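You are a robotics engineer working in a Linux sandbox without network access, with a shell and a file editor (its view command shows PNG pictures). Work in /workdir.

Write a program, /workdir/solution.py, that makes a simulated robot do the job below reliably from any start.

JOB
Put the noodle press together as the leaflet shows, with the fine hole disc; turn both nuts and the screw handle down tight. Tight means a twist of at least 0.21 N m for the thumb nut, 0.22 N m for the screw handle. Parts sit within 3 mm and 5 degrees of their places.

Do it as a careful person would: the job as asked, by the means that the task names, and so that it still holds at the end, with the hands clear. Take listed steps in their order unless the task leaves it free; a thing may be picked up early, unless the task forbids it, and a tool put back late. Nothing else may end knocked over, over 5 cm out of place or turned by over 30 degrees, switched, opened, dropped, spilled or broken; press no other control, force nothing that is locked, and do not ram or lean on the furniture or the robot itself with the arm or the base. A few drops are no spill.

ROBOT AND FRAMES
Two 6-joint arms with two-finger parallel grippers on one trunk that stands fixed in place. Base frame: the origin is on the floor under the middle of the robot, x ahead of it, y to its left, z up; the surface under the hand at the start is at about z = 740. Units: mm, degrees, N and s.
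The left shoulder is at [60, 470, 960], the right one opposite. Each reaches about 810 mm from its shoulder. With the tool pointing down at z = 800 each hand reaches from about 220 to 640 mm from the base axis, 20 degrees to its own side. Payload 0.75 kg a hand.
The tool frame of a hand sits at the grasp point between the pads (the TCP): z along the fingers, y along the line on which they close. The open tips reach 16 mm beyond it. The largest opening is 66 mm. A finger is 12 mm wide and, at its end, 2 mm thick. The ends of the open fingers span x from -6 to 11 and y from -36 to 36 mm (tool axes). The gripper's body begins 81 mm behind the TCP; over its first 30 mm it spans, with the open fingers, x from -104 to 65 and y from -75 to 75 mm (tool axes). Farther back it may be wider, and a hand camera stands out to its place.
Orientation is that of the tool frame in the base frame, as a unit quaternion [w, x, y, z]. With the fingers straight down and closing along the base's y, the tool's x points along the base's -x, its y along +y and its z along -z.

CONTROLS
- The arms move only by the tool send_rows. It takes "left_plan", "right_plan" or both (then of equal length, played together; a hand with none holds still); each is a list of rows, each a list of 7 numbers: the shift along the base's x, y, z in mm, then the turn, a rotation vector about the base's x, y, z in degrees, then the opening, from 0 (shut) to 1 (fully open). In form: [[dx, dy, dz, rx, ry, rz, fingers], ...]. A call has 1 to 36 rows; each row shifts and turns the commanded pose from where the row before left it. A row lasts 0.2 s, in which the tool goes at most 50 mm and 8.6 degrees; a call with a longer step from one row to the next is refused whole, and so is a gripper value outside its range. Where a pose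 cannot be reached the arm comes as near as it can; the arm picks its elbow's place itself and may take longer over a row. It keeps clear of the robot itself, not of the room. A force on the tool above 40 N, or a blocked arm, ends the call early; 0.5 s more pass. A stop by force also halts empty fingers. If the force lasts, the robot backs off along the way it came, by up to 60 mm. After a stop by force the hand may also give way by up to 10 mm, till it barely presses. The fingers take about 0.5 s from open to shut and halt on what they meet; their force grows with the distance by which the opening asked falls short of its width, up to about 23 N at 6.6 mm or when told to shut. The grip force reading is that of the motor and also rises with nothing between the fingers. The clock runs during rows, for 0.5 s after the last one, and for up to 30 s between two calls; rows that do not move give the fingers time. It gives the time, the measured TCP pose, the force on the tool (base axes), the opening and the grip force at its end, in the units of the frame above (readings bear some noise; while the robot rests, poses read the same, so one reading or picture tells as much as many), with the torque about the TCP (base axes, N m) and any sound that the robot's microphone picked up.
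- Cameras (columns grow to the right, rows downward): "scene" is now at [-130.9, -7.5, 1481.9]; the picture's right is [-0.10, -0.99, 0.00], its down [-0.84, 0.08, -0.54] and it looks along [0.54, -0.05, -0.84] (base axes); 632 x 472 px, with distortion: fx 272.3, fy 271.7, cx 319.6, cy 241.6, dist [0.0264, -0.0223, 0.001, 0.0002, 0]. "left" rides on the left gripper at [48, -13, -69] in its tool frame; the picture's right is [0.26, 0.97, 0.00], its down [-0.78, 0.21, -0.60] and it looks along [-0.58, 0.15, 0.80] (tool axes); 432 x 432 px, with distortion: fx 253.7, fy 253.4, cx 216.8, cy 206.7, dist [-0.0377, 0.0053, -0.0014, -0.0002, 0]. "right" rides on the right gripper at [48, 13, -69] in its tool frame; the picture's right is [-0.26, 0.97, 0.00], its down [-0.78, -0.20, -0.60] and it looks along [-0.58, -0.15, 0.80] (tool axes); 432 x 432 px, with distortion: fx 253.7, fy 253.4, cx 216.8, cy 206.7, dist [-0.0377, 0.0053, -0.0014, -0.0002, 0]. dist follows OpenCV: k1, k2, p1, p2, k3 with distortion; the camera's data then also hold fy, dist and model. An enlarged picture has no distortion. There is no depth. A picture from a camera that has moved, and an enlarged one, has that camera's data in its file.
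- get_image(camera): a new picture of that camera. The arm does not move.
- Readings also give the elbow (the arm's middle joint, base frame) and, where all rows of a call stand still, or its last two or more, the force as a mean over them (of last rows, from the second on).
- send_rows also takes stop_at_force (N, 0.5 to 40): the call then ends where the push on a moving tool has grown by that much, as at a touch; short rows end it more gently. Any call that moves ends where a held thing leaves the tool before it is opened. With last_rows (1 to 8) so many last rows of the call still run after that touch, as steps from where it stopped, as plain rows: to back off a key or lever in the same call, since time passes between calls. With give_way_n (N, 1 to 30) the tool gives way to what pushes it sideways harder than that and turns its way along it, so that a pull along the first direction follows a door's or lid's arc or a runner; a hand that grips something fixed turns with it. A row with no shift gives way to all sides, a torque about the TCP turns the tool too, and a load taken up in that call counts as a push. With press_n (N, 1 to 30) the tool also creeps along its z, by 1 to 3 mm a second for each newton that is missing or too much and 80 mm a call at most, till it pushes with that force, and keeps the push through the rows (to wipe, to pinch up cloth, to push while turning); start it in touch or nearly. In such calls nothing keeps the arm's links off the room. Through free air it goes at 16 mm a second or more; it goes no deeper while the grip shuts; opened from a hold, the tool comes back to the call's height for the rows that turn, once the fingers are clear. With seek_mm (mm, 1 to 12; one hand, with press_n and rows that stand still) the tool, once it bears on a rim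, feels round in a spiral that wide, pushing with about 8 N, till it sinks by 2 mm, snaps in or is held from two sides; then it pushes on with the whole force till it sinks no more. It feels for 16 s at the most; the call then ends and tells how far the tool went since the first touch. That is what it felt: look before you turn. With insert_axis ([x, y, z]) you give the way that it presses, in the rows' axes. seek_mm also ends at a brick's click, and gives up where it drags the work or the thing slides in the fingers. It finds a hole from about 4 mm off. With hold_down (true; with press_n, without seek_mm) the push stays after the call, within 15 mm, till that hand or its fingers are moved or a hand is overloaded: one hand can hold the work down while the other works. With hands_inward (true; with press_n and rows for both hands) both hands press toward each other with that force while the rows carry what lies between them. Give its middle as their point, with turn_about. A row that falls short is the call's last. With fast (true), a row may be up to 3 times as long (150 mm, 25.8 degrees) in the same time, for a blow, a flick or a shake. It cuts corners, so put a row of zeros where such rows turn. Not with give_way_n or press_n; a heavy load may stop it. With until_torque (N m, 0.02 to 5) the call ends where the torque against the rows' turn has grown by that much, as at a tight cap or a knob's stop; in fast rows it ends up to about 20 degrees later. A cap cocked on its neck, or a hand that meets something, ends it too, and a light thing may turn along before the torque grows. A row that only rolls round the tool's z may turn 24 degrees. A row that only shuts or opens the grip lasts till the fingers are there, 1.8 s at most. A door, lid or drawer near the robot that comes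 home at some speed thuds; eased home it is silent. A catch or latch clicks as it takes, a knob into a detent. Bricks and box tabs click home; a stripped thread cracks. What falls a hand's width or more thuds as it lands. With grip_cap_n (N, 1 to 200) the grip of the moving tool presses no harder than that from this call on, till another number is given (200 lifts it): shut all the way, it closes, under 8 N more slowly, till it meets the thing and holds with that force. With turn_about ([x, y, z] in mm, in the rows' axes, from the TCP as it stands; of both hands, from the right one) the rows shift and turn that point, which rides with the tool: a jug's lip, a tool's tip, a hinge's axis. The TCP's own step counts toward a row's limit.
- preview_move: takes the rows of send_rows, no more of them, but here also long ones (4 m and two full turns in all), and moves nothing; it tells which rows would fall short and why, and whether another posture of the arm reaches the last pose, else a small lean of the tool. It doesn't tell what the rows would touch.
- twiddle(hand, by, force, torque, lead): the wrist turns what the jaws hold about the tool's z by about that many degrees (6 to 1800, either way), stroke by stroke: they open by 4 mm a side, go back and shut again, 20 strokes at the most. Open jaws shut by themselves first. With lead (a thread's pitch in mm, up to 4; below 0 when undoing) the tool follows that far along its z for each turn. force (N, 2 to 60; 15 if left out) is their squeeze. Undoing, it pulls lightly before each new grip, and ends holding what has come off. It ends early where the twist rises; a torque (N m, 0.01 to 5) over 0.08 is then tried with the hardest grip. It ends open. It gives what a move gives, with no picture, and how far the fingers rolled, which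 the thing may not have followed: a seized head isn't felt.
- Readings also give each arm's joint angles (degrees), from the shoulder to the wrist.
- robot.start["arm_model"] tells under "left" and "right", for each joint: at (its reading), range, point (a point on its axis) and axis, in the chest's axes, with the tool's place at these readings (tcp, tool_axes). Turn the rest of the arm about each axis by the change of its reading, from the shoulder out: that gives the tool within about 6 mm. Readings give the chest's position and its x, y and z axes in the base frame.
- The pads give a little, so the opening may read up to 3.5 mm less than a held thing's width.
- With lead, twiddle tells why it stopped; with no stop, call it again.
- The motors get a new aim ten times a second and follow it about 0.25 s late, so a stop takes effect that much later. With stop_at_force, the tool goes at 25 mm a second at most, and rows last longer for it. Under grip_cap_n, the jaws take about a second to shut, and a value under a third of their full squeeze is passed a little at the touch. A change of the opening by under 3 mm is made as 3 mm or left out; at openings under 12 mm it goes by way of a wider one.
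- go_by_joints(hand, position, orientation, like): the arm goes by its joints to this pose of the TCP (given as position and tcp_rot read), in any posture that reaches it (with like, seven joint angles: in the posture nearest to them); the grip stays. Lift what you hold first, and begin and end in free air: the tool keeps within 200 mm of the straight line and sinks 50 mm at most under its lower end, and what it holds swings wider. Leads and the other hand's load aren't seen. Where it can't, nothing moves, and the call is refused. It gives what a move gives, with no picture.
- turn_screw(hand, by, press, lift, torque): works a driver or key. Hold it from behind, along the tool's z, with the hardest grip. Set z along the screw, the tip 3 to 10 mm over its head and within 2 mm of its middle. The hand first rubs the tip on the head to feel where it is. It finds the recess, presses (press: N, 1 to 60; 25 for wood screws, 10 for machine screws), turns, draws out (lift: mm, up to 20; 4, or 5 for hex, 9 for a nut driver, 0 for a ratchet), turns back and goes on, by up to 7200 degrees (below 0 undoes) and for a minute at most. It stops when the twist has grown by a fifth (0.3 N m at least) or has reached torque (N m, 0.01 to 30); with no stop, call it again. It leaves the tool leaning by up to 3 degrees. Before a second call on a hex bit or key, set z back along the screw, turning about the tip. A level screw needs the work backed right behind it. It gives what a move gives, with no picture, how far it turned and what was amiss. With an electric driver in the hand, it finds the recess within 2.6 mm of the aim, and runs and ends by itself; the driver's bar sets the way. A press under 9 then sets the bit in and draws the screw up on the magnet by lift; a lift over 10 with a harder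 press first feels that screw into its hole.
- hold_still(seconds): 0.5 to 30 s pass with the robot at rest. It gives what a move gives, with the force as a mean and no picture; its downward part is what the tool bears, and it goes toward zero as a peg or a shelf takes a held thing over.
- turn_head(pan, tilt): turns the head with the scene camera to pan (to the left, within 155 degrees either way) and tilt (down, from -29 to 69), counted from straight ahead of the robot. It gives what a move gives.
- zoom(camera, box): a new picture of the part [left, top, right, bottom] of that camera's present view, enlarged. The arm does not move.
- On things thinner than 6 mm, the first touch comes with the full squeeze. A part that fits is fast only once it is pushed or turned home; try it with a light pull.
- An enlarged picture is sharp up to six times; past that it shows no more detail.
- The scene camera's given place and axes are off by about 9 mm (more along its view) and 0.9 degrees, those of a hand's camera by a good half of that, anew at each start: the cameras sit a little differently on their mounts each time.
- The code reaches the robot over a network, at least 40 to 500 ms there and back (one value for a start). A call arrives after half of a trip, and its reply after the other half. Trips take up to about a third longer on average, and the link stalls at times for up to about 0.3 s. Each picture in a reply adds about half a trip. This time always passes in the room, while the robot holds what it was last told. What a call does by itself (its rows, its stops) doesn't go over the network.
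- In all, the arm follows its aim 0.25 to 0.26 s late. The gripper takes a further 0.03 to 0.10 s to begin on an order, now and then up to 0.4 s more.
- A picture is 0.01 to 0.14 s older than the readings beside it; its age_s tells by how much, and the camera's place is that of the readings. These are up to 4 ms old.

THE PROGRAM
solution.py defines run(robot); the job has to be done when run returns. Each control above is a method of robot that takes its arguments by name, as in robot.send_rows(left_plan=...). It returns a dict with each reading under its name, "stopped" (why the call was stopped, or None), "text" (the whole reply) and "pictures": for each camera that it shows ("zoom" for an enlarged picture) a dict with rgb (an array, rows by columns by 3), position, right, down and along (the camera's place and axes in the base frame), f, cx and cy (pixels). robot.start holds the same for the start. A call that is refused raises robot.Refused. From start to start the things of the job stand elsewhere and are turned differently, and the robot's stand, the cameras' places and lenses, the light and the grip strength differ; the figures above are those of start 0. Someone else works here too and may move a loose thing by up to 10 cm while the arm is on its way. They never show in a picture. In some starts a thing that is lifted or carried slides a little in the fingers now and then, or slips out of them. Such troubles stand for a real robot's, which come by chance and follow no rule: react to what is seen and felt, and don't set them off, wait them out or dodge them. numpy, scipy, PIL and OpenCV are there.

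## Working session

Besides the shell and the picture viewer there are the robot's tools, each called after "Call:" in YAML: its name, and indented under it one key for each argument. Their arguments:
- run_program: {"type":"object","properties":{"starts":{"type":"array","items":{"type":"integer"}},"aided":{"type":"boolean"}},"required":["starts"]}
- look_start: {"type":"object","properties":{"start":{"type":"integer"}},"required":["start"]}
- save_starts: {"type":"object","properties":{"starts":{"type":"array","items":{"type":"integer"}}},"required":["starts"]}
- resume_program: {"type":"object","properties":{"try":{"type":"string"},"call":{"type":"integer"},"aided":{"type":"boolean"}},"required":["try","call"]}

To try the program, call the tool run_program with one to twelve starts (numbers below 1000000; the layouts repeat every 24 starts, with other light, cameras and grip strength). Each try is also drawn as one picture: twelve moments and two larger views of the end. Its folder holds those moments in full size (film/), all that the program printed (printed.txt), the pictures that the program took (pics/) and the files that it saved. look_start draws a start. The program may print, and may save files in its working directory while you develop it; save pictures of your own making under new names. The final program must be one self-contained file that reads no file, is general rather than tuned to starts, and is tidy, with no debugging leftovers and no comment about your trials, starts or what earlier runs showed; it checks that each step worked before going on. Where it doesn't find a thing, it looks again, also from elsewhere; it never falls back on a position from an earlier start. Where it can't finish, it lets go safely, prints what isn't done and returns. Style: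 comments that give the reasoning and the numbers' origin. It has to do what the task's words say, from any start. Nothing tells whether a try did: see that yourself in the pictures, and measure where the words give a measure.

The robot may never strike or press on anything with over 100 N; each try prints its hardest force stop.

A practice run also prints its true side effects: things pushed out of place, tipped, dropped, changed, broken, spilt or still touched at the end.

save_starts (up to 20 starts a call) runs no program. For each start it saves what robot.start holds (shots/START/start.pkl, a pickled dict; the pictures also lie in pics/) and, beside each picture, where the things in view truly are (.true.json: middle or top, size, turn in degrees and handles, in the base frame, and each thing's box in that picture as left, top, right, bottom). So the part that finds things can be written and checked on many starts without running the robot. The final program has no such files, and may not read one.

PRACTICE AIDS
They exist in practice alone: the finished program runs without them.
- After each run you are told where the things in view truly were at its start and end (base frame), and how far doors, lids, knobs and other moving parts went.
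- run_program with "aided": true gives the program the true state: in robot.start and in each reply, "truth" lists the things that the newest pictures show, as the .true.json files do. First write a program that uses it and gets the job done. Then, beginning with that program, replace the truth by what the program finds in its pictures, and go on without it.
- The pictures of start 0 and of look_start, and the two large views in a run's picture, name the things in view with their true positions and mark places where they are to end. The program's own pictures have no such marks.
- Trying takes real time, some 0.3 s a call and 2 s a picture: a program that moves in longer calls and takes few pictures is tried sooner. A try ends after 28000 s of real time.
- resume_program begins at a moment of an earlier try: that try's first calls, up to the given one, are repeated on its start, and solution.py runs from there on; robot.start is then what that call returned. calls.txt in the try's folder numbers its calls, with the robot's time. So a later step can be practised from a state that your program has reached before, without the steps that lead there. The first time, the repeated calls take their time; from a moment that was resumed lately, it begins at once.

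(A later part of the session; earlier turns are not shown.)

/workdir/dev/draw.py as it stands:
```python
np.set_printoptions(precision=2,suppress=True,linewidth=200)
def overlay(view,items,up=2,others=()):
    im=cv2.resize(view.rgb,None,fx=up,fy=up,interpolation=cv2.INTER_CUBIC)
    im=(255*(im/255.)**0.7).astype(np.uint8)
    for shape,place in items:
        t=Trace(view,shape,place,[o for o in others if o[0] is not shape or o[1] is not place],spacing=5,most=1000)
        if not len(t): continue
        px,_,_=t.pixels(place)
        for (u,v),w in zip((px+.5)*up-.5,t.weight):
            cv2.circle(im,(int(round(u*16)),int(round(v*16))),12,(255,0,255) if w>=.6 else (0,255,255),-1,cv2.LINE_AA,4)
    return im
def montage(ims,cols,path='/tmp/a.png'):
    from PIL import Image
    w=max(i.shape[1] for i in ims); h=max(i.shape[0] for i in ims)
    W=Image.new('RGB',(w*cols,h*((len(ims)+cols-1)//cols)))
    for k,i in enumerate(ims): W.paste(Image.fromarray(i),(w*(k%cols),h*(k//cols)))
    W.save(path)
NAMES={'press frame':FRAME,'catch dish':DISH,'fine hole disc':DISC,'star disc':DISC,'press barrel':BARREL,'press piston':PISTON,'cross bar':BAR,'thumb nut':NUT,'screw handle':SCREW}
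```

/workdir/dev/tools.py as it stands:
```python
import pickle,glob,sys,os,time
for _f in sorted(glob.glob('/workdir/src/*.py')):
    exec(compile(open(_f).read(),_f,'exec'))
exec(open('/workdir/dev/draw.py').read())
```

```bash
cd /workdir; cat src/85_plan.py
```

```text
# ---------------------------------------------------------------- where to take a thing, and how to get it to its place

# hold is the tool's pose in the thing's frame; a plumb grip is one by which the wrist can screw the thing home.
Grip = collections.namedtuple("Grip", "hold width opening cost plumb")
Move = collections.namedtuple("Move", "cost thing arm grip seat")
HOVER = 6.0  # the height over a rim from which a thing is lowered


def aimed(point, depth, tilt=0.0, lean=0.0, x=2.0):
    """The tool pose that has a point so deep between the fingers, tilted about the line on which they close
    and leaning across it. The pads' middle is 2 mm to the tool's +x."""
    turn = rot((lean, 0, 0)) @ rot((0, 180 - tilt, 0))
    return pose(point - turn @ (x, 0, TIP - depth), turn)


def grips(point, depth, width, opening, most, lean=0.0, base=pose(), cost=0.0, plumb=False):
    """Grips at every tilt up to most. Tilting keeps the pads flat on upright walls, and adds to the reach."""
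    return [Grip(base @ aimed(point, depth, tilt, lean), width, opening, cost + (tilt / 30) ** 2, plumb)
            for tilt in (*range(-50, 41, 10), 45, 50, 55) if abs(tilt) <= most]


def on_screw(x, z, yaw):
    """Frames at a point of the lying screw, in which a grip comes down on either flat side of the handle."""
    return [pose((x, 0, z), (side, 0, 0)) @ spun(yaw + turn) for side in (90, -90) for turn in (0, 180)]


GRIPS = {
    # The dish is too wide, so it is pinched by its wall. It hangs level when the fingers lean out with the
    # wall's inner side, by 21 degrees.
    DISH: grips((0, 46, 11.5), 6.5, 3.5, 12, 40, -21) + grips((0, -46, 11.5), 6.5, 3.5, 12, 40, 21),
    DISC: grips((0, 0, 2), 4, 51, WIDEST, 50),
    BARREL: grips((0, 0, 44), 9, 50, WIDEST, 55),
    PISTON: grips((0, 0, 65), 9, 17.8, 40, 55),
    # Far away, the bar can only be had by its round boss, with the fingers pointing outward.
    BAR: [grip for x in (0, -25, 25, -50, 50) for grip in grips((x, 0, 8.5), 4.5, 30, 44, 40, cost=abs(x) / 12)]
         + [grip for yaw in range(30, 151, 20) for grip in grips((0, 0, 20), 2, 28, 42, 40, base=spun(yaw), cost=6)],
    NUT: [Grip(aimed((0, 0, 10), 4.5, x=0), 29.7, 46, 0, True), *grips((0, 0, 10), 4.5, 29.7, 46, 55)],
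    # The screw can swing between fingers that hold its handle by the ends. By its shank, or by one half of
    # the handle, it is only carried.
    SCREW: [grip for base in on_screw(0, 90, 90) for grip in grips((0, 0, 0), 6.5, 62, WIDEST, 30, base=base, plumb=True)]
           + [grip for base in on_screw(0, 44, 90) for grip in grips((0, 0, 0), 7, 12, 30, 55, base=base)]
           + [grip for base in on_screw(-21, 90, 0) + on_screw(21, 90, 0)
              for grip in grips((0, 0, 0), 5.5, 18, 34, 55, base=base, cost=3)],
}


def spins(kind):
    """The turns about its own axis that leave a thing looking the same."""
    return range(0, 360, kind.period or 10)


def way_out(tool):
    """The steepest direction in which the fingers leave a thing without brushing it."""
    return unit(UP - tool[:3, 1] * tool[2, 1])


def released(grip):
    """The opening that lets go."""
    return min(grip.width + 12, grip.opening)


class Seat(collections.namedtuple("Seat", "parent local gate lift drop sideways plumb", defaults=(0, 35, 0, 0, False))):
    """Where a thing is to go: a pose on a parent (None for the table). Over that, in mm: gate is the rim that
    it has to pass, lift the height over the rim from which the hand first looks, and drop where it is let go.
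    sideways is how far it has to come in from the side."""

    @property
    def place(self):
        return self.local if self.parent is None else self.parent.place @ self.local

    def turned(self, kind, angle):
        middle = apply(self.local, (0, 0, kind.shape.middle[2]))
        return self._replace(local=turned_about(self.local, middle, angle * UP))

    def way(self, hold):
        """The tool's poses on the way in; the last but one hovers over the rim."""
        place = self.place
        tool = place @ hold
        way = [shifted(tool, (self.gate + HOVER) * UP), shifted(tool, self.drop * UP)]
        if self.sideways:
            # The inner finger passes the ring only if it leans 9 degrees more, which tips the dish on its near edge.
            out = unit((tool - place)[:3, 3] * (1, 1, 0))
            way = [turned_about(each, place[:3, 3] + 41 * out, 9 * np.cross(UP, out)) for each in way]
            side = self.parent.place[:3, 1]
            way.insert(0, shifted(way[0], self.sideways * side * np.sign(side @ out) + 6 * UP))
        return [shifted(way[0], self.lift * UP)] + way


def in_line(held):
    """Whether a screw with this pose in the tool's frame points along the fingers."""
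    return norm(swing(-held[:3, 2], UP)) < 5


def folding(arm, frame, held, obstacles):
    """The strain and the tool's poses of swinging the screw upright between the fingers, which hold it by the ends
    of its handle. Its shank goes under the cross bar's edge, and the hand rises round that edge."""
    def at(angle, clear=0.0, back=0.0):
        along = rot(angle * np.cross(UP, out)) @ UP
        across = np.cross(np.cross(UP, out), along)
        # The shank, of radius 6, bears on the edge 18 mm from its tip.
        return pose(edge + (72 + back) * along + (6 + clear) * across - turn @ apply(held, HANDLE), turn)

    shank, options = -held[:3, 2], []
    start = np.degrees(np.arctan2(abs(shank[0]), shank[2]))
    for side in (1, -1):
        out, edge = side * frame.place[:3, 1], apply(frame.place, (0, side * 15, BAR_SEAT))
        turn = rot((0, 0, bearing(out * np.sign(shank[0])))) @ rot((0, 180, 0))
        way = [at(start, 10, 40), at(start, 10), *map(at, np.linspace(start, 0, int(start / 6) + 2)), at(0, 10), at(0, 10, 60)]
        options.append((arm.strain([way[0], *way[1::3]], obstacles), way))
    return min(options, key=lambda option: option[0])


class Planner:
    """Chooses hand, grip and turn for taking one thing somewhere. others are the kinds and poses of the rest."""

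    def __init__(self, rig, thing, others=None):
        self.rig, self.thing, self.kind = rig, thing, thing.kind
        self.others = rig.layout(but=[thing]) if others is None else others
        self.obstacles = Obstacles(self.others)
        self.grips = sorted(GRIPS[self.kind], key=lambda grip: grip.cost)
        self._takes = {}

    def take(self, arm, grip, place):
        """The least strain with which this grip takes the thing from a place, and the grip so turned."""
        key = arm, id(grip), place.tobytes()
        if key not in self._takes:
            options = [(np.inf, None)]
            for hold in (spun(spin) @ grip.hold for spin in spins(self.kind)):
                tool = place @ hold
                # The tips stay off the table, at the cost of a shallower grip. Only for a disc they go right down.
                sunk = max(0, TABLE + (0 if self.kind is DISC else 1.5) - lowest_tip(tool, grip.opening))
                if tool[2, 2] < -0.45 and sunk < (8 if self.kind is DISC else 3):
                    tool = shifted(tool, sunk * UP)
                    way = [shifted(tool, by * way_out(tool)) for by in (60, 25, 0)]
                    options.append((arm.strain(way, self.obstacles, grip.opening) + sunk / 2,
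                                    grip._replace(hold=inv(place) @ tool)))
            self._takes[key] = min(options, key=lambda option: option[0])
        return self._takes[key]

    def options(self, arms, place=None):
        """Cost, hand and grip for each way to take the thing: from a place, or as it is now."""
        holder = self.thing.parent
        if place is None and holder in self.rig.arms:
            return [(0.0, holder, holder.held._replace(hold=inv(self.thing.local)))] * (holder in arms)
        place = self.thing.place if place is None else place
        takes = ((arm, *self.take(arm, grip, place)) for grip in self.grips for arm in arms)
        return ((cost + grip.cost, arm, grip) for arm, cost, grip in takes if grip)

    def takers(self):
        return [arm for arm in self.rig.arms if any(self.options([arm]))]

    def put(self, arm, grip, seat):
        """The least strain with which the thing, so held, goes to the seat, and the seat so turned."""
        if seat.plumb and not grip.plumb:
            return np.inf, None
        if seat.plumb and self.kind is SCREW and not in_line(inv(grip.hold)):
            cost = folding(arm, seat.parent, inv(grip.hold), self.obstacles)[0]
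            return cost, seat if np.isfinite(cost) else None
        options = [(np.inf, None)]
        for angle in spins(self.kind) if seat.parent and self.kind is not SCREW else range(0, 360, 20):
            turned = seat.turned(self.kind, angle)
            way = turned.way(grip.hold)
            way[-1] = shifted(way[-1], (3 if seat.parent else 7) * UP)  # at the very end the fingers may touch
            cost = arm.strain(way, self.obstacles, released(grip), least=1)
            if np.isfinite(cost):
                # Up to the seat itself, the thing needs room of its own.
                load = [moved_balls(tool @ inv(grip.hold), self.kind.balls) for tool in way[:-2 if seat.parent else None]]
                if self.obstacles.room(np.vstack(load), table=False) > (4 if seat.parent else 18):
                    options.append((cost, turned))
        return min(options, key=lambda option: option[0])

    def direct(self, seat, arms, place=None):
        """The best move straight to the seat; None if there is none."""
        best = None
        for cost, arm, grip in self.options(arms, place):
            if best and grip.cost > best.cost:
                break
            if not best or cost < best.cost:
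                more, turned = self.put(arm, grip, seat)
                if turned and (not best or cost + more < best.cost):
                    best = Move(cost + more, self.thing, arm, grip, turned)
        return best

    def aside(self, toward, onward):
        """The best move to a free spot on the table, near one of these arms. onward tells what it would cost
        to go on from a pose there, or None if that pose will not do."""
        def beyond(point, arms):
            return min(max(norm((point - arm.link.shoulder)[:2]) - 470, 0) for arm in arms)

        def promise(spot):
            room = self.obstacles.room(np.array([[*spot, radius]]), table=False, enough=60)
            return np.inf if room < 15 else (1.5 * beyond(spot, toward) + beyond(spot, takers) - 2 * room
                                             + 0.1 * norm(spot - self.thing.middle))

        takers = self.takers()
        if not takers:
            return None
        lying = self.kind.lying(0, 0)
        lying = shifted(lying, -apply(lying, self.kind.shape.middle) * (1, 1, 0))
        radius = np.ptp(apply(lying, self.kind.balls[:, :3])[:, :2], axis=0).min() / 2
        spots = grid(np.arange(self.rig.near + 30 + radius, 600, 35), np.arange(-560, 561, 35), [TABLE + 10])
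        moves = []
        for spot in sorted(spots, key=promise)[:90]:
            seat = Seat(None, shifted(lying, spot * (1, 1, 0)))
            # A first guess at the turn spares most of the search for a move.
            move = any(onward(seat.turned(self.kind, angle).place) is not None
                       for angle in range(0, max(self.kind.period, 1), 60)) and self.direct(seat, takers)
            if move and apply(move.seat.place, self.kind.balls[:, :3])[:, 0].min() > self.rig.near + 20:
                more = onward(move.seat.place)
                moves += [] if more is None else [move._replace(cost=move.cost + more)]
            if len(moves) == 3:
                break
        return min(moves, key=lambda move: move.cost, default=None)

    def route(self, seat, arms):
        """The move to the seat, or else one to a spot from which another hand or grip gets the thing there."""
        def onward(place):
            move = self.direct(seat, putters, place)
            return move and move.cost

        move = self.direct(seat, arms)
        if move:
            return move
        putters = [arm for arm in arms if any(np.isfinite(self.put(arm, grip, seat)[0]) for grip in self.grips)]
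        return self.aside(putters, onward) if putters else None


def make_room(rig, thing, seat, arms, movable):
    """A move that takes away one of the movable parts, if that part keeps the thing from its seat."""
    def distance(other):
        return min(norm((other.middle - point)[:2]) for point in (thing.middle, seat.place[:3, 3]))

    for other in sorted((other for other in movable if distance(other) < 220), key=distance):
        rest = rig.layout(but=[thing, other])
        if Planner(rig, thing, rest).route(seat, arms):
            def onward(place):
                middle = apply(place, other.shape.middle)
                return 0 if min(norm((middle - point)[:2]) for point in (thing.middle, seat.place[:3, 3])) > 220 else None

            move = Planner(rig, other).aside(rig.arms, onward)
            if move:
                return move
    return None


# ---------------------------------------------------------------- bringing the frame within reach

# path holds the frame's poses; in_way the loose parts that lie on it.
Haul = collections.namedtuple("Haul", "cost arm post path in_way hold")
PINCH = 96.0  # where a post is pinched: just over the bridge, as low as the fingers get


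def workable(arm, frame, margin=0.0):
    """Whether this arm's wrist gets upright over both studs and over the screw, even margin mm farther out."""
    for point in ((0, 0, BOSS_TOP + 115), (-STUD, 0, STUD_TOP + 42), (STUD, 0, STUD_TOP + 42)):
        point = apply(frame, point)
        out = unit((point - arm.link.shoulder) * (1, 1, 0))
        q = arm.solve(pose(point + margin * out, rot((0, 0, bearing(out))) @ rot((0, 180, 0))))
        if q is None or spare(q) < 3:
            return False
    return True


def towed(frame, post, step):
    """The frame's pose after one post is pulled by a small step. It trails like a cart, held back by the friction
    under its base, which on average acts 62 mm from the middle."""
    across = np.cross(UP, frame[:3, 0]) * post
    turn = np.degrees(across @ step / (62 ** 2 + post ** 2))
    return shifted(turned_about(frame, apply(frame, (post, 0, 0)), turn * UP), step)


def hauls(rig, frame, movable):
    """All pulls on a post, straight or curved, that make the frame workable and keep it off what must stay."""
    base = np.c_[grid(np.linspace(-85, 85, 9), np.linspace(-55, 55, 6), [8]), np.full(54, 10)]
    fixed = Obstacles(rig.layout(but=[thing for thing in rig.things if thing.root is frame or thing in movable]))
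    loose = {thing: Obstacles([(thing.kind, thing.place)]) for thing in movable}
    at_start = fixed.room(moved_balls(frame.place, base), table=False)
    found = []
    for arm, post, aside, bend in itertools.product(rig.arms, (-STUD, STUD), range(-80, 81, 10), (0, -2, 2, -4, 4)):
        way = bearing(arm.link.shoulder - apply(frame.place, (post, 0, 0))) + aside
        path, overhang = [frame.place], 0
        while len(path) < 42 and not workable(arm, path[-1], 12):
            path.append(towed(path[-1], post, 10 * rot((0, 0, way + bend * len(path)))[:, 0]))
            balls = moved_balls(path[-1], base)
            overhang = max(overhang, rig.near - balls[:, 0].min())  # a corner may stand out over the table's edge
            if fixed.room(balls, table=False) < min(at_start - 1 + len(path), 14) or overhang > 35:
                break
        else:
            if len(path) < 42:
                lane = np.vstack([moved_balls(place, base) for place in path[::-3]])
                in_way = {thing for thing in movable if loose[thing].room(lane, table=False) < 15}
                relays = sum(norm((thing.middle - arm.link.shoulder)[:2]) > 620 for thing in movable)
                # A frame that is pushed by its rear post would jack-knife.
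                pushed = max(0, 0.3 - np.sign(post) * np.cos(np.radians(way - yaw_of(frame.place))))
                cost = len(path) / 8 + len(in_way) + 0.7 * relays + 4 * pushed + overhang / 15 + abs(bend) / 6
                found.append(Haul(cost, arm, post, path, in_way, None))
    return sorted(found, key=lambda haul: haul.cost)


def layout_after(rig, frame, place, but=()):
    """The kinds and poses of the things, with the frame and what it bears moved to a place."""
    move = place @ inv(frame.place)
    return [(thing.kind, move @ thing.place if thing.root is frame else thing.place)
            for thing in rig.things if thing not in but]


def pinches(rig, haul, frame):
    """The same haul with its best hold on the post, as the tool's pose at the start; None if there is none."""
    arm, best = haul.arm, None
    poses = [haul.path[k] for k in (0, len(haul.path) // 2, -1)]
    posts = [apply(place, (haul.post, 0, PINCH)) for place in poses]
    pull = unit(posts[-1] - posts[0])
    scenes = [Obstacles(layout_after(rig, frame, place, haul.in_way)) for place in poses]
    for yaw, tilt in itertools.product(range(0, 360, 15), (-55, -45, 35, 45, 55)):
        tool = upright(*posts[0], yaw) @ aimed((0, 0, 0), 11, tilt)
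        # Pulled along the line on which the fingers close, the post cannot creep out between them.
        cost = haul.cost + 3 * (1 - (tool[:3, 1] @ pull) ** 2)
        if best is None or cost < best.cost:
            for post, scene in zip(posts, scenes):
                there = shifted(tool, post - posts[0])
                cost += arm.strain([shifted(there, by * way_off(tool)) for by in (40, 20, 0)], scene, 36) / 3
                if np.isinf(cost):
                    break
            if cost < (best.cost if best else np.inf):
                best = haul._replace(cost=cost, hold=tool)
    return best


def way_off(tool):
    """The direction in which tilted fingers leave an upright post."""
    return unit(unit(-tool[:3, 2] * (1, 1, 0)) + 0.4 * UP)


def best_haul(rig, frame, movable):
    best = None
    for haul in hauls(rig, frame, movable):
        if best and haul.cost + 1.5 > best.cost:
            break
        haul = pinches(rig, haul, frame)
        if haul and (best is None or haul.cost < best.cost):
            best = haul
    for thing in movable if best else ():
        # What the frame would shut in has to go first as well.
        if not Planner(rig, thing, layout_after(rig, frame, best.path[-1], [thing, *best.in_way])).takers():
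            best.in_way.add(thing)
    return best


def out_of_way(rig, frame, haul, thing):
    """A move that takes a part off the frame's path, to where the hauling arm gets at it afterwards."""
    def onward(place):
        if lane.room(moved_balls(place, thing.kind.balls), table=False) > 25:
            for grip in later.grips:
                cost = later.take(haul.arm, grip, place)[0] + grip.cost
                if np.isfinite(cost):
                    return cost
        return None

    lane = Obstacles([(FRAME, place) for place in haul.path[::-2]])
    later = Planner(rig, thing, layout_after(rig, frame, haul.path[-1], [thing]))
    return Planner(rig, thing).aside([haul.arm], onward)
```

```bash
cd /workdir; cat src/87_handle.py src/88_thread.py
```

```text
# ---------------------------------------------------------------- taking and putting

def approach(rig, arm, thing, hold, within=1.0):
    """Brings the open fingers round a thing, looking again as they come nearer."""
    def over(height):
        tool = thing.place @ hold
        return shifted(tool, height * way_out(tool))

    rig.travel(arm, arm.reach(over(60)))
    rig.confirm(arm.camera, thing)
    arm.glide(over(30), 12)
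    rig.confirm(arm.camera, thing)
    for _ in range(3):
        arm.settle(over(16), -10 * way_out(arm.place))
        rig.confirm(arm.camera, thing)
        if norm(gap(arm.place, over(16))[:2]) < within:
            break
    arm.glide(over(0), 5)


def holds(arm, width):
    """The pads give, so the opening reads up to 3.5 mm less than the width that they hold."""
    return max(width - 4.5, 0.4) < arm.reading("opening") < width + 2


def close_on(arm, thing, grip):
    arm.grip(0)
    if not holds(arm, grip.width):
        raise Trouble(f"the fingers missed the {thing.name}")
    # Closing draws the thing to the middle between the fingers.
    thing.put(arm, thing.place, [1, 1.5, 1, 2, 2, 1], arm.place)
    arm.load, arm.held = thing, grip


def look_at_load(rig, arm):
    """Finds how the thing lies in the fingers. It may have slid along the pads, or swung between them."""
    thing = arm.load
    if not holds(arm, arm.held.width):
        rig.forget(thing)
        raise Trouble(f"the {thing.name} is no longer in the fingers")
    for doubt in (1, 4):
        thing.loosen([doubt, 0.2, doubt, doubt / 2, 2 * doubt, doubt / 2], arm.place)
        if rig.look(arm.camera, thing):
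            return
    view, pads = arm.camera.shoot(), apply(arm.place, (2, 0, 9))
    doubt, blockers = np.diag(np.square([4, 4, 4, 5, 5, 5])), rig.blockers(view, thing)
    starts = [turned_about(thing.place, pads, angle * arm.place[:3, 1]) for angle in range(-90, 91, 10)]
    best = max((locate(view, thing.shape, start, doubt, blockers) for start in starts), key=lambda fit: fit.merit)
    if best.merit < 0.45:
        raise Trouble(f"the {thing.name} is not as it should be in the fingers")
    thing.put(arm, best.place, [3, 1, 3, 2, 4, 2], arm.place)
    rig.observe(view, thing, start=best.place)


def pick(rig, move):
    thing, arm, grip = move.thing, move.arm, move.grip
    if arm.load is thing:
        return
    rig.park(rig.other(arm))
    arm.grip(grip.opening)
    approach(rig, arm, thing, grip.hold)
    if thing.kind is DISC and hole_count(arm.camera.shoot(thing.outline), thing) < 20:  # the fine one has 37
        raise WrongDisc("that is not the fine hole disc")
    if lowest_tip(arm.place, grip.opening) < TABLE + 1:
        arm.push(shifted(arm.place, -2.5 * UP))
    close_on(arm, thing, grip)
    arm.relax()
    arm.glide(shifted(arm.place, 25 * UP), 6)
    look_at_load(rig, arm)


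def let_go(arm, parent, place, sigma):
    """Opens the fingers; the thing is then taken to lie at that place."""
    arm.relax()
    arm.load.put(parent, place, sigma)
    arm.load = None
    arm.grip(released(arm.held))


def misfit(thing, seat):
    """How far a thing is from its seat: sideways, in height, and in tilt."""
    off = inv(seat.place) @ thing.place
    return norm(off[:2, 3]), off[2, 3], tilt_of(off)


def seated(thing, seat):
    aside, height, tilt = misfit(thing, seat)
    return aside < 3 and abs(height) < 3 and tilt < 4


def inspect(rig, arm, thing, afar=False):
    """Finds how a thing that was let go sits on the frame: from where the hand is, or else from farther off."""
    frame = thing.root
    if not afar:
        rig.confirm(arm.camera, frame)
        if rig.look(arm.camera, thing):
            return
    for rolls in ((-60, -30, 0, 30, 60), (-150, -120, -90, 90, 120, 150)):
        q = rig.vantage(arm, thing.middle, 230, rolls)
        if q is not None:
            rig.travel(arm, q)
            frame.loosen(flat(1.5, 1))
            rig.confirm(arm.camera, frame)
            thing.loosen(flat(2) if afar else [2, 2, 3, 4, 4, 1])
            if thing in rig.look(arm.camera, frame, thing, points=thing.outline):
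                return
    rig.forget(thing)
    raise Trouble(f"the {thing.name} is not where it was put")


def lay_down(rig, move):
    """Puts the held thing on the table."""
    thing, arm, seat = move.thing, move.arm, move.seat
    rig.travel(arm, arm.reach(seat.way(inv(thing.local))[0]))
    look_at_load(rig, arm)
    _, hover, down = seat.way(inv(thing.local))
    arm.glide(hover, 8)
    for depth in (4, 9):
        if arm.push(shifted(down, -depth * UP))[2] < -2.5:
            break
    if misfit(thing, seat)[1] > 8:
        raise Trouble(f"something lies where the {thing.name} was to go")
    let_go(arm, None, shifted(seat.place, gap(seat.place, thing.place)[:3] * (1, 1, 0)), flat(3, 3))
    arm.glide(shifted(arm.place, 30 * way_out(arm.place)), 8)
    rig.confirm(arm.camera, thing)


def bring(rig, arm, seat):
    """Carries the held thing to just over the rim of its seat."""
    def way():
        return seat.way(inv(arm.load.local))

    rig.travel(arm, arm.reach(way()[0]))
    look_at_load(rig, arm)
    for k in range(1, len(way()) - 1):
        rig.confirm(arm.camera, seat.parent.root)
        arm.glide(way()[k], 10)
    rig.confirm(arm.camera, seat.parent.root)


def line_up(rig, arm, seat, within):
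    """Brings the held thing to rest over the rim, true to a picture that shows it together with its seat."""
    def hover():
        return seat.way(inv(thing.local))[-2]

    thing = arm.load
    # What counts is the part of it that meets the rim: for the bar, that is its two ends.
    rim = [(-STUD, 0, 0), (STUD, 0, 0)] if thing.kind is BAR else [(0, 0, 0)]
    for _ in range(5):
        arm.settle(hover(), within=min(within, 0.7))
        thing.loosen([0.3, 0.1, 0.3, 0.2, 0.5, 0.2], arm.place)
        points = np.r_[thing.outline, thing.outline - (HOVER + 12) * UP, [seat.place[:3, 3]]]
        if thing not in rig.look(arm.camera, seat.parent, thing, points=points):
            look_at_load(rig, arm)
        off = apply(thing.place, rim) - apply(hover() @ thing.local, rim)
        if np.linalg.norm(off[:, :2], axis=1).max() < within:
            break


def lower(rig, arm, seat, within):
    """Lowers the held thing into its seat. Where it is caught on the rim, it is lifted and lined up again."""
    def height():
        return (arm.place - seat.way(inv(arm.load.local))[-1])[2, 3]

    for _ in range(4):
        line_up(rig, arm, seat, within)
        start, depth = arm.place, height()
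        # The joints are soft, about 0.6 N a millimetre, so a few millimetres beyond a touch press but lightly.
        for down in [down for down in (HOVER + 7, HOVER + 12) if down < depth] + [depth + (0 if seat.drop else 2)]:
            short = arm.push(shifted(start, -down * UP))
            if short[2] < -9:
                break
        if height() < 4.5:
            return
        arm.push(start)
    raise Trouble(f"the {arm.load.name} does not go in")


def insert(rig, move, within):
    thing, arm, seat = move.thing, move.arm, move.seat
    bring(rig, arm, seat)
    lower(rig, arm, seat, within)
    # A nut or the screw stays on the start of its thread; anything else drops into its seat.
    let_go(arm, seat.parent, thing.place if seat.plumb else seat.place, [1.5, 1.5, 2, 3, 3, 0.5])
    if not seat.plumb:
        arm.glide(shifted(arm.place, 25 * way_out(arm.place)), 6)
        inspect(rig, arm, thing)


def slide_in(rig, move, within):
    """Sets the dish under the bridge. Nothing guides it there, and it shifts as it falls flat, so it is measured
    from farther off and taken again till it lies within half of what is allowed."""
    def way_back(tool):
        clear = shifted(tool, 14 * unit(way_out(tool) - tool[:3, 2]))
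        return clear, shifted(clear, 50 * unit((tool - seat.place)[:3, 3] * (1, 1, 0)) + 10 * UP)

    dish, arm, seat = move.thing, move.arm, move.seat
    aim = seat
    try:
        bring(rig, arm, seat)
        for left in (3, 2, 1, 0):
            lower(rig, arm, aim, within)
            let_go(arm, seat.parent, seat.place, flat(3, 0.5))
            hold = inv(seat.place) @ arm.place
            for tool in way_back(arm.place):
                arm.glide(tool, 6)
            inspect(rig, arm, dish, afar=True)
            if misfit(dish, seat)[0] < 1.5 + 0.3 * (3 - left) or not left:
                return
            aim = aim._replace(local=shifted(aim.local, (seat.local - dish.local)[:3, 3] * (0.8, 0.8, 0)))
            rig.travel(arm, arm.reach(way_back(seat.place @ hold)[1]))
            rig.confirm(arm.camera, seat.parent)
            arm.glide(way_back(seat.place @ hold)[0], 6)
            arm.settle(way_back(seat.place @ hold)[0])
            arm.glide(seat.place @ hold, 4)
            close_on(arm, dish, move.grip)
            look_at_load(rig, arm)
    except Trouble:
        if norm(gap(arm.place, seat.place)[:3]) < 110:  # it is under the bridge, and has to leave sideways
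            for tool in seat.way(move.grip.hold)[2:0:-1]:
                arm.glide(tool)
        raise


def drag(rig, frame, haul):
    """Pinches a post and pulls the frame along its path, leg by leg."""
    def post(place):
        return apply(place, (haul.post, 0, PINCH))

    def before(distance):
        return shifted(haul.hold, post(frame.place) - post(haul.path[0]) + distance * way_off(haul.hold))

    arm = haul.arm
    rig.park(rig.other(arm))
    arm.grip(36)
    rig.travel(arm, arm.reach(before(55)))
    rig.confirm(arm.camera, frame)
    arm.settle(before(25), -10 * way_off(haul.hold))
    rig.confirm(arm.camera, frame)
    arm.glide(before(0), 5)
    try:
        arm.grip(0)
        if not holds(arm, 14):
            raise Trouble("the fingers missed the post")
        start, lag = shifted(arm.place, -post(frame.place)), np.zeros(3)
        for place in [*haul.path[2:-1:2], *haul.path[-1:] * 4]:
            was = arm.place
            # The soft arm trails its command by up to 3 cm under this load; each leg allows for the last one's lag.
            lag = arm.push(shifted(start, post(place) + lag), 5) * (1, 1, 0)
            frame.local = towed(frame.place, haul.post, gap(was, arm.place)[:3] * (1, 1, 0))
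            frame.loosen([3, 3, 1, 1, 1, 3])
            rig.confirm(arm.camera, frame)
            if not holds(arm, 14) or tilt_of(frame.place) > 6 or norm(lag) > 45:
                raise Trouble("the frame does not follow")
            if workable(arm, frame.place, 10):
                break
    finally:
        arm.relax()
        arm.grip(36)
        arm.glide(shifted(arm.place, 45 * way_off(haul.hold)), 8)
        frame.put(None, FRAME.lying(*frame.place[:2, 3], yaw_of(frame.place)), flat(4, 3))
    rig.confirm(arm.camera, frame)
# ---------------------------------------------------------------- screwing home

# grip is how the fingers take it from above, lift how far they rise to go back round it, and tight the twist asked for.
Thread = collections.namedtuple("Thread", "pitch grip lift tight")
THREADS = {NUT: Thread(1.25, GRIPS[NUT][0]._replace(opening=42), 0, 0.21),
           SCREW: Thread(4.0, Grip(aimed(HANDLE, 6, x=0), 18, 38, 0, True), 24, 0.22)}
ROLL = 158.0  # how far the wrist is turned either way


def fold(rig, arm, frame):
    """Swings the held screw in line with the fingers."""
    screw = arm.load
    for _ in range(3):
        if in_line(screw.local):
            return
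        strain, way = folding(arm, frame, screw.local, rig.obstacles(arm))
        if np.isinf(strain):
            break
        rig.travel(arm, arm.reach(way[0]))
        look_at_load(rig, arm)
        rig.confirm(arm.camera, frame)
        way = folding(arm, frame, screw.local, rig.obstacles(arm))[1]
        arm.glide(way[1], 8)
        try:
            arm.follow([arm.reach(tool, arm.goal) for tool in way[2:-2]], learn=0)
        finally:
            arm.glide(way[-2], 5)
        handle = apply(screw.place, HANDLE)
        screw.put(arm, turned_about(screw.place, handle, swing(screw.place[:3, 2], UP)), [1.5, 0.5, 1, 1, 4, 1],
                  pose(handle, arm.place[:3, :3]))
        arm.glide(way[-1], 10)
        look_at_load(rig, arm)
    if not in_line(screw.local):
        raise Trouble("the screw does not swing upright in the fingers")


def over_thread(arm, thing):
    """The tool's pose for a stroke: upright over the thing, with the wrist wound back as far as it can be."""
    tool = thing.place @ THREADS[thing.kind].grip.hold
    tool = turned_about(tool, tool[:3, 3], swing(tool[:3, 2], -UP))
    q = arm.link.inverse(tool)
    if q is None:
        raise Trouble(f"the {arm.hand} hand does not reach the {thing.name}")
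    # The handle can be taken again after each half turn, a nut at any turn.
    room = q[5] - arm.errors[5] + ROLL
    return tool @ spun(-room + (room % 180 if thing.kind is SCREW else 0))


def take_again(rig, arm, thing, seat):
    """Winds the open hand back and shuts it on the thing."""
    thread = THREADS[thing.kind]
    if norm(gap(arm.place, over_thread(arm, thing))[:2]) > 12:
        rig.travel(arm, arm.reach(shifted(over_thread(arm, thing), 45 * UP)))
        rig.confirm(arm.camera, seat.parent)
    else:
        if thread.lift:
            arm.glide(shifted(arm.place, thread.lift * UP), 10)
        arm.roll(arm.reach(over_thread(arm, thing))[5], fast=True)
    thing.loosen([0.4, 0.4, 1, 0.5, 0.5, 5])
    if thing not in rig.look(arm.camera, seat.parent, thing, points=np.r_[thing.outline, [seat.place[:3, 3]]]):
        rig.forget(thing)
        raise Trouble(f"the {thing.name} is not to be seen on its thread")
    # The joints sag and creep, so the hand is set right for each stroke.
    tool = over_thread(arm, thing)
    if gap(tool, arm.place)[2] > 12:
        arm.settle(shifted(tool, 22 * UP), within=1.0)
        arm.glide(tool, 6)
    if norm(gap(arm.place, tool) * (1, 1, 0.4, 0.5, 0.5, 0.1)) > (3 if thread.lift else 1.5):
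        arm.settle(tool, within=1.0)
    arm.rest()
    arm.grip(0)
    if not holds(arm, thread.grip.width):
        raise Trouble(f"the fingers missed the {thing.name}")


def tighten(arm, idle):
    """Turns on by small steps, and gives the greatest twist beyond the idle one. At about 0.35 N m the pads slip
    and begin to creep off sideways, so it ends at 0.31, or as soon as the twist falls."""
    most = 0.0
    for _ in range(10):
        arm.follow([arm.goal + (0, 0, 0, 0, 0, 2)] * 3, learn=0)
        most = max(most, arm.twist - idle)
        if most > 0.31 or arm.twist - idle < most - 0.1:
            break
    arm.relax()
    return most


def screw_home(rig, arm, thing, seat):
    """Turns a thing that stands on its thread down, stroke by stroke, till it is tight."""
    thread, idle, twists = THREADS[thing.kind], [0.06], []
    rig.park(rig.other(arm))
    arm.grip(thread.grip.opening)
    # Either thread takes about 7 strokes. The twist is read to some 0.03 N m, hence the margin.
    for _ in range(18):
        take_again(rig, arm, thing, seat)
        # A stop takes a quarter of a second, so the last turns are made slowly.
        start = arm.q[5]
        near = misfit(thing, seat)[1] < thread.pitch * (ROLL - start) / 360 + 1.8
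        if arm.roll(ROLL, learn=0, fast=not near, until_torque=0.1 if near else 0.2):
            twists.append(tighten(arm, np.median(idle)))
        else:
            idle.append(arm.twist)
        turn = arm.q[5] - start
        thing.local = shifted(thing.local @ spun(-turn), -thread.pitch * turn / 360 * UP)
        arm.grip(thread.grip.opening)
        if max(twists, default=0) > thread.tight + 0.07 or len(twists) == 4:
            break
    arm.glide(shifted(arm.place, 30 * UP), 8)
    thing.loosen([0.3, 0.3, 1, 0.5, 0.5, 10])
    inspect(rig, arm, thing)
    if not seated(thing, seat):
        raise Trouble(f"the {thing.name} does not go down its thread")
    if max(twists, default=0) < thread.tight + 0.03:
        raise Trouble(f"the {thing.name} is not tight")
```

```bash
cd /workdir; cat src/90_job.py; cat dev/harness.py dev/log.py dev/ck.py
```

```text
# ---------------------------------------------------------------- the job

class Job:
    def __init__(self, robot):
        self.rig = Rig(robot)
        new = functools.partial(Thing, self.rig.belief)
        self.leaflet, self.frame, self.block = new(LEAFLET), new(FRAME), new(BLOCK)
        self.dish, self.barrel, self.piston, self.bar, self.screw = map(new, (DISH, BARREL, PISTON, BAR, SCREW))
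        self.discs, self.nuts = [new(DISC), new(DISC)], [new(NUT, "first nut"), new(NUT, "second nut")]
        # Large things are searched for first: a small one may fit a part of a large one.
        self.loose = [self.frame, self.bar, self.dish, self.screw, self.barrel, self.block, self.piston,
                      *self.discs, *self.nuts]
        self.done = []

    def steps(self):
        """The parts in the leaflet's order, each with its seat and how closely it is lined up (a third of its play)."""
        frame = self.frame
        return [(self.dish, Seat(frame, pose((0, 0, BASE_TOP)), lift=50, sideways=92), 1.0),
                (self.discs[0], Seat(frame, pose((0, 0, LEDGE)), 15, 60, drop=17), 0.8),
                (self.barrel, Seat(frame, pose((0, 0, LEDGE + 3)), 12, 50), 1.0),
                (self.piston, Seat(self.barrel, pose(), 60, 25), 0.6),
                (self.bar, Seat(frame, pose((0, 0, BAR_SEAT)), 30, 20), 0.7),
                # The nuts and the screw slide on freely; only their last 7 and 10 mm are turned.
                (self.nuts[0], Seat(frame, pose((-STUD, 0, NUT_SEAT)), 16, 12, drop=7, plumb=True), 0.6),
                (self.nuts[1], Seat(frame, pose((STUD, 0, NUT_SEAT)), 16, 12, drop=7, plumb=True), 0.6),
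                (self.screw, Seat(frame, pose((0, 0, BOSS_TOP - 57)), 57, 10, drop=10, plumb=True), 0.8)]

    # ---- looking

    def overview(self):
        return self.rig.head.panorama(np.r_[grid(*ZONE.T, (TABLE, TABLE + 100)), [[850, 0, TABLE + 290]]])

    def wake(self):
        rig = self.rig
        for arm in rig.arms:
            arm.follow(arm.eased([arm.goal, PARK]))
        view = self.overview()
        rig.discover(view, [self.leaflet], np.array([[560, -350], [900, 350]]))
        rig.discover(view, self.loose)
        rig.near = near_edge(view)
        self.discs.sort(key=lambda disc: -hole_count(view, disc) if disc in rig.things else 0)
        for arm in rig.arms:
            self.calibrate(arm)
        for disc in [disc for disc in self.discs if disc in rig.things]:
            stand = Thing(rig.belief, STAND)
            stand.put(None, STAND.lying(*disc.place[:2, 3]), flat(2))
            rig.things.append(stand)

    def calibrate(self, arm):
        """Ties the hand's camera to its fingers, and both to the table, by pictures from several poses."""
        rig = self.rig
        rig.travel(arm, np.array([-35 * np.sign(arm.link.shoulder[1]), -10, 100, 0, 90, 0]))
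        for opening in (10, 33, WIDEST):
            arm.grip(opening)
            rig.observe(View(arm.camera.enlarge((40, 90), (382, 432)), arm.camera), arm)
        middle = apply(self.frame.place, (0, 0, 80)) if self.frame in rig.things else np.array([450, 0, TABLE])
        for rolls in ((-30, 0, 30), (-120, -90, 90, 120)):
            q = rig.vantage(arm, middle, 330, rolls)
            if q is not None:
                rig.travel(arm, q)
                view = arm.camera.shoot()
                for thing in sorted(rig.things, key=lambda thing: thing is not self.frame):
                    if arm.camera.sees(thing.outline)[1].mean() > 0.7:
                        rig.observe(view, thing)
        rig.park(arm)

    def survey(self):
        """Checks where everything stands, since someone may have moved it, and searches for what is missing."""
        rig = self.rig
        for arm in rig.arms:
            rig.park(arm)
        view = self.overview()
        for thing in self.loose:
            if thing in rig.things and thing.parent is None:
                thing.loosen(flat(0.7, 0.5))
                if not rig.observe(view, thing) and rig.shows(view, thing):
                    rig.forget(thing)
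        rig.discover(view, [thing for thing in self.loose if thing not in self.done])
        if self.frame not in rig.things:
            self.sweep(self.frame)
        rig.things += [thing for thing in self.done if thing not in rig.things]

    def look_from_afar(self, point, distance):
        """A picture of that point from the nearer hand that gets a free sight of it; None if neither does."""
        rig = self.rig
        for arm in sorted(rig.arms, key=lambda arm: norm(point - arm.link.shoulder)):
            q = None if arm.load else rig.vantage(arm, point, distance)
            if q is not None:
                rig.park(rig.other(arm))
                arm.grip(WIDEST)
                rig.travel(arm, q)
                return arm.camera.shoot()
        return None

    def sweep(self, thing):
        """Searches the table with the hands' cameras, beginning where the thing was last."""
        spots = grid((330, 480, 630), range(-450, 451, 180), [TABLE])
        for spot in sorted(spots, key=lambda spot: norm(spot - thing.middle)):
            view = self.look_from_afar(spot, 300)
            if view:
                self.rig.discover(view, [thing])
            if thing in self.rig.things:
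                return
        raise Trouble(f"the {thing.name} is not to be found")

    def seek(self, thing, seat):
        """Finds a part that the scene camera does not show on the table: it may have dropped into its seat."""
        rig, last = self.rig, thing.place
        if norm(gap(last, seat.place)[:2]) < 60:
            view = self.look_from_afar(apply(seat.place, thing.shape.middle), 230)
            if view and rig.observe(view, self.frame):
                thing.put(seat.parent, shifted(seat.turned(thing.kind, yaw_of(last) - yaw_of(seat.place)).place,
                                               seat.drop * seat.plumb * UP), [3, 3, 4, 4, 4, 10])
                if rig.observe(view, thing, least=0.55):
                    rig.things.append(thing)
                    return
                thing.put(None, last, np.zeros(6))
        self.sweep(thing)

    # ---- building

    def movable(self, but=None):
        return [thing for thing, _, _ in self.steps()
                if thing in self.rig.things and thing.parent is None and thing.kind is not DISC and thing is not but]

    def shift(self, move):
        pick(self.rig, move)
        lay_down(self.rig, move)

    def haul(self):
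        """Pulls the frame to where one arm can screw it together, after clearing its way."""
        rig = self.rig
        haul = best_haul(rig, self.frame, self.movable())
        if haul is None:
            raise Trouble("the frame cannot be brought within reach")
        for thing in haul.in_way:
            move = out_of_way(rig, self.frame, haul, thing)
            if move is None:
                raise Trouble(f"the {thing.name} is in the frame's way")
            self.shift(move)
        drag(rig, self.frame, haul)

    def carry(self, move, within):
        """Takes a part to its seat."""
        rig, thing, arm = self.rig, move.thing, move.arm
        pick(rig, move)
        if thing is self.screw:
            fold(rig, arm, self.frame)
            move = Planner(rig, thing).direct(move.seat, [arm])
            if not move:
                raise Trouble("the screw cannot be brought over the cross bar")
        (slide_in if move.seat.sideways else insert)(rig, move, within)

    def advance(self, thing, seat, within):
        """One move toward getting the thing into its seat; tells whether it is there, and tight if it screws."""
        def on_thread():
            return seat.plumb and thing.parent is seat.parent and misfit(thing, seat)[0] < 4

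        rig = self.rig
        if thing not in rig.things:
            self.seek(thing, seat)
        able = sorted((arm for arm in rig.arms if workable(arm, self.frame.place)),
                      key=lambda arm: norm(gap(arm.place, self.frame.place)[:2]))
        arms = able if seat.plumb else rig.arms
        if not on_thread() and not (thing.parent is seat.parent and seated(thing, seat)):
            # With the bar on, the frame is top-heavy and its posts are hard to get at: it is pulled near before.
            move = (able or thing is not self.bar) and (
                Planner(rig, thing).route(seat, arms) or make_room(rig, thing, seat, arms, self.movable(but=thing)))
            if not move and able:
                raise Trouble(f"neither hand gets the {thing.name} to its place")
            elif not move:
                self.haul()
            elif move.seat.parent is None:
                self.shift(move)
            else:
                self.carry(move, within)
                able = [move.arm]
        if on_thread() and not able:
            self.haul()
            return False
        if on_thread():
            screw_home(rig, able[0], thing, seat)
        return thing.parent is seat.parent and seated(thing, seat)

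    # ---- when something goes wrong

    def put_aside(self, arm):
        """Lays what a hand holds on a free spot, so that it can be taken afresh."""
        move = Planner(self.rig, arm.load).aside([arm], lambda place: 0)
        if not move:
            raise Trouble(f"there is no room to put the {arm.load.name} down")
        lay_down(self.rig, move)

    def recover(self, afresh):
        """After a mishap: opens the hands that hold nothing, and if asked, puts down what the others hold."""
        for arm in self.rig.arms:
            if arm.load and not holds(arm, arm.held.width):
                self.rig.forget(arm.load)
            if arm.load and afresh:
                self.put_aside(arm)
            elif not arm.load and arm.order == 0:
                arm.grip(min(arm.opening + 16, WIDEST))

    def step(self, index):
        mishaps = 0
        while mishaps < 7:
            try:
                self.recover(afresh=mishaps in (2, 4, 6))
                for _ in range(6):
                    self.survey()
                    thing, seat, within = self.steps()[index]
                    if self.advance(thing, seat, within):
                        self.done.append(thing)
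                        return
                break
            except Trouble as trouble:
                print(f"Trying again, as {trouble}.")
                mishaps += 1
                if isinstance(trouble, WrongDisc):
                    self.discs.reverse()
        raise Trouble(f"the {self.steps()[index][0].name} could not be put in its place")

    def leave(self):
        """Leaves the hands empty and clear."""
        for act in (lambda: self.recover(afresh=True), *(functools.partial(self.rig.park, arm) for arm in self.rig.arms)):
            try:
                act()
            except Trouble as trouble:
                print(f"While clearing the hands: {trouble}.")


def run(robot):
    job = Job(robot)
    try:
        job.wake()
        for index in range(len(job.steps())):
            job.step(index)
    except Trouble as trouble:
        print(f"Giving up, as {trouble}.")
    job.leave()
    undone = [thing.name for thing, _, _ in job.steps() if thing not in job.done]
    print("Not done: " + ", ".join(undone) if undone else "The press is put together, and the nuts and the screw are tight.")
# ======== DEV HARNESS ========
import pickle,time,os,traceback,json,resource,builtins
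exec(open('/workdir/dev/draw.py').read())
LOGF=None
def print(*a,**k):
    global LOGF
    LOGF=LOGF or open('log.txt','a',buffering=1)
    builtins.print(*a,**k,file=LOGF)
def say(*a): builtins.print(*a,flush=True); print(*a)
class Spy:
    def __init__(s,robot): s._r=robot; s.start=robot.start; s.n=0; s.truth={}; s.t=0; s._note(robot.start); s.f=open('readings.txt','a',buffering=1)
    def _note(s,r):
        s.t=r.get('time',s.t)
        if r.get('truth'): s.now=r['truth']; s.truth.update({t['name']+(str(i) if 'nut' in t['name'] else ''):t for i,t in enumerate(r['truth'])})
    def __getattr__(s,name):
        f=getattr(s._r,name)
        if name=='Refused': return f
        def g(**kw):
            s.n+=1; r=f(**kw); s._note(r)
            if name!='zoom':
                h='left' if 'left_plan' in kw else 'right'
                s.f.write(json.dumps([s.n,s.t,h,len(kw.get(h+'_plan',[])),*[r.get(h+'_'+k) for k in('position','joint angles','ft_force','torque','opening','finger_force')],r.get('stopped')])+'\n')
            if r.get('stopped'): print('  !! stop at call',s.n,name,r['stopped'])
            if 'heard' in r.get('text','').lower(): print('  !! sound at',s.n,[l for l in r['text'].split('\n') if 'heard' in l.lower()])
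            return r
        return g
SPY=None; LOGV=[]
_fitted=Rig.fitted
def fitted(self,*a,**k):
    f=_fitted(self,*a,**k); LOGV[:]=[f]; return f
Rig.fitted=fitted
_observe=Rig.observe
def observe(self,view,node,*a,**k):
    before=node.place; cam=view.camera
    ok=_observe(self,view,node,*a,**k); f=LOGV[-1]
    name=getattr(node,'name','fingers'); d=gap(before,f.place)
    tr=''
    if "now" in SPY.__dict__ and node not in self.arms:
        T=[t for t in SPY.now if NAMES.get(t['name']) is node.kind]
        if T:
            t=min(T,key=lambda t:norm(node.middle-t['centre'])); tr=' err %s tilt %.1f/%s'%(np.round(node.middle-t['centre'],1),tilt_of(node.place),t.get('tilt'))
    print('    [%d] %s sees %-7s %s sc %.2f n %d sur %.1f d %s%s'%(SPY.n,cam.name,name,'ok' if ok else 'NO',f.score,f.count,f.surprise,np.round(d,1),tr))
    os.makedirs('ov',exist_ok=True); big=view.width>700
    if not big or not os.path.exists('ov/%04d.pkl'%SPY.n) or not ok:
        pickle.dump(dict(jpg=cv2.imencode('.jpg',view.rgb,[cv2.IMWRITE_JPEG_QUALITY,95])[1],f=view.f,cx=view.cx,cy=view.cy,place=view.place,cam=cam.name,
            things=[(t.kind.name,t.place) for t in self.things],jaws=[(a.opening,a.place) for a in self.arms],name=name,fit=f.place,ok=ok,prior=before,
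            spread=self.belief.expect(node,cam)[1],truth=SPY.__dict__.get('now')),open('ov/%04d.pkl'%SPY.n,'wb'))
    return ok
Rig.observe=observe
_settle=Arm.settle
def settle(self,tool,*a,**k):
    n=SPY.n; _settle(self,tool,*a,**k); print('    settle %s in %d: %s'%(self.hand,SPY.n-n,gap(self.place,tool)))
Arm.settle=settle
def _globals():
    return {k:v for k,v in globals().items() if isinstance(v,(Kind,type)) and getattr(v,'__module__',None)==Kind.__module__}
def checkpoint(job,label=''):
    G=_globals(); ids={id(v):k for k,v in G.items()}; ids.update({id(v.shape):k+'.shape' for k,v in G.items() if isinstance(v,Kind)})
    class P(pickle.Pickler):
        def persistent_id(s,o): return 'robot' if o is job.rig.robot else ids.get(id(o))
    job.rig.last={k:v for k,v in job.rig.last.items() if k!='pictures'}
    with open('ck_%d.pkl'%SPY.n,'wb') as f: P(f).dump(job)
    print('== checkpoint',SPY.n,label,'t=%.0f cpu=%.0f'%(SPY.t,time.process_time()))
def restore(path):
    class U(pickle.Unpickler):
        def persistent_load(s,k): return SPY if k=='robot' else eval(k)
    job=U(open(path,'rb')).load(); SPY.n=int(path.split('_')[-1][:-4])
    r0=[a.read for a in job.rig.arms]
    job.rig.call('hold_still',seconds=0.5)
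    print('restored; arms off by',[gap(r,a.read) for r,a in zip(r0,job.rig.arms)])
    return job
def spy(robot):
    global SPY
    SPY=Spy(robot); return SPY
def truth(*names):
    for t in SPY.__dict__.get('now',[]):
        if any(n in t['name'].split() for n in names) and t['centre'][2]>758 or t['centre'][2]<700: print('    TRUTH',*[v for k,v in t.items() if k not in('box','size')])
def guarded(job,f):
    try: f()
    except Exception:
        checkpoint(job,'CRASH'); raise
np.set_printoptions(precision=1,suppress=True,linewidth=200)
# ======== DEV LOGGING ========
def _wrap(name,before=None,after=None,owner=None):
    G=globals(); f=getattr(owner,name) if owner else G[name]
    def g(*a,**k):
        if before: before(*a,**k)
        r=f(*a,**k)
        if after: after(r,*a,**k)
        return r
    setattr(owner,name,g) if owner else G.__setitem__(name,g)
def T(): return '[%d t=%.0f]'%(SPY.n,SPY.t)
def tr(thing): truth(thing.kind.name,'frame')
_wrap('pick',lambda rig,m:print(T(),'PICK',m.thing.name,m.arm.hand,'cost %.1f'%m.cost,'from',m.thing.place[:3,3],'to',m.seat.place[:3,3],'seat' if m.seat.parent else 'ASIDE','tilt %.0f'%tilt_of(m.thing.place@m.grip.hold@pose(turn=(180,0,0))),'w',m.grip.width),
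      lambda r,rig,m:print(T(),'  picked',m.arm.reading('opening'),m.arm.reading('finger_force'),'in hand',gap(inv(m.grip.hold),m.thing.local)))
_wrap('drag',lambda rig,f,h:print(T(),'HAUL',h.arm.hand,h.post,len(h.path),gap(h.path[0],h.path[-1]),[t.name for t in h.in_way]),lambda r,rig,f,h:(print(T(),'  hauled',gap(h.path[-1],f.place)),truth('frame','dish')))
_wrap('line_up',None,lambda r,rig,arm,seat,w:print(T(),'  lined',gap(seat.way(inv(arm.load.local))[-2],arm.place)))
_wrap('push',None,lambda r,arm,*a,**k:print('    push short',r,arm.reading('ft_force')),Arm)
_wrap('inspect',None,lambda r,rig,arm,thing,**k:(print(T(),'  inspected',thing.name,thing.local[:3,3],'tilt %.1f'%tilt_of(thing.local)),tr(thing)))
_wrap('take_again',None,lambda r,rig,arm,thing,seat:print(T(),'  stroke',thing.name,np.array(misfit(thing,seat)),'off',gap(arm.place,over_thread(arm,thing)),'open',arm.reading('opening'),arm.reading('finger_force')))
_wrap('tighten',None,lambda r,arm,idle:print(T(),'  TWIST %.2f idle %.2f'%(r,idle),arm.reading('opening')))
_wrap('fold',None,lambda r,rig,arm,f:print(T(),'  folded %.1f'%norm(swing(-arm.load.local[:3,2],UP)),apply(arm.load.local,HANDLE)))
_wrap('advance',lambda job,thing,*a:checkpoint(job,thing.name),lambda r,job,thing,*a:print(T(),'ADVANCED',thing.name,r),Job)
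_wrap('wake',None,lambda r,job:print(T(),'WOKE near',job.rig.near,'missing',[t.name for t in job.loose+[job.leaflet] if t not in job.rig.things]),Job)
_wrap('forget',lambda rig,t:print(T(),'  FORGET',t and t.name,t and t.place[:3,3]),None,Rig)
_wrap('sweep',lambda job,t:print(T(),'  SWEEP',t.name),None,Job)
_wrap('put_aside',lambda job,a:print(T(),'  PUT ASIDE'),None,Job)
_hc=hole_count
def hole_count(*a):
    n=_hc(*a); print('    holes',n); return n
_init=Job.__init__
def _remember(job,robot):
    global JOB
    JOB=job; _init(job,robot)
Job.__init__=_remember
_run=run
def run(robot):
    try: _run(spy(robot))
    except Exception:
        checkpoint(JOB,'CRASH'); raise
    print(T(),'END cpu %.0f'%time.process_time())
def resume(robot,path):
    spy(robot); job=restore(path)
    def go():
        try:
            for index in range(len(job.done),8): job.step(index)
        except Trouble as t: print('Giving up',t)
        job.leave()
    guarded(job,go); print(T(),'END')
# offline helpers: load a checkpoint and a saved panorama
exec(open('/workdir/dev/tools.py').read())
np.set_printoptions(precision=1,suppress=True,linewidth=200)
def load(path):
    class U(pickle.Unpickler):
        def persistent_load(s,k): return None if k=='robot' else eval(k)
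        def find_class(s,m,n): return globals()[n] if n in globals() and not m.startswith(('numpy','scipy','builtins','collections')) else super().find_class(m,n)
    return U(open(glob.glob('/workdir/runs/'+path)[0],'rb')).load()
def pano(job,path,times=4.5):
    cam=job.rig.head; rgb=cv2.imread(glob.glob('/workdir/runs/'+path)[0])[...,::-1]
    pixel=cam.sees(np.r_[grid(*ZONE.T, (TABLE, TABLE + 100)), [[850, 0, TABLE + 290]]])[0]; low=pixel.min(0).clip(0,cam.size)
    c=((cam.whole.cx, cam.whole.cy) - low) * times
    return View(dict(rgb=rgb,f=cam.whole.f*times,cx=c[0],cy=c[1]),cam)
```

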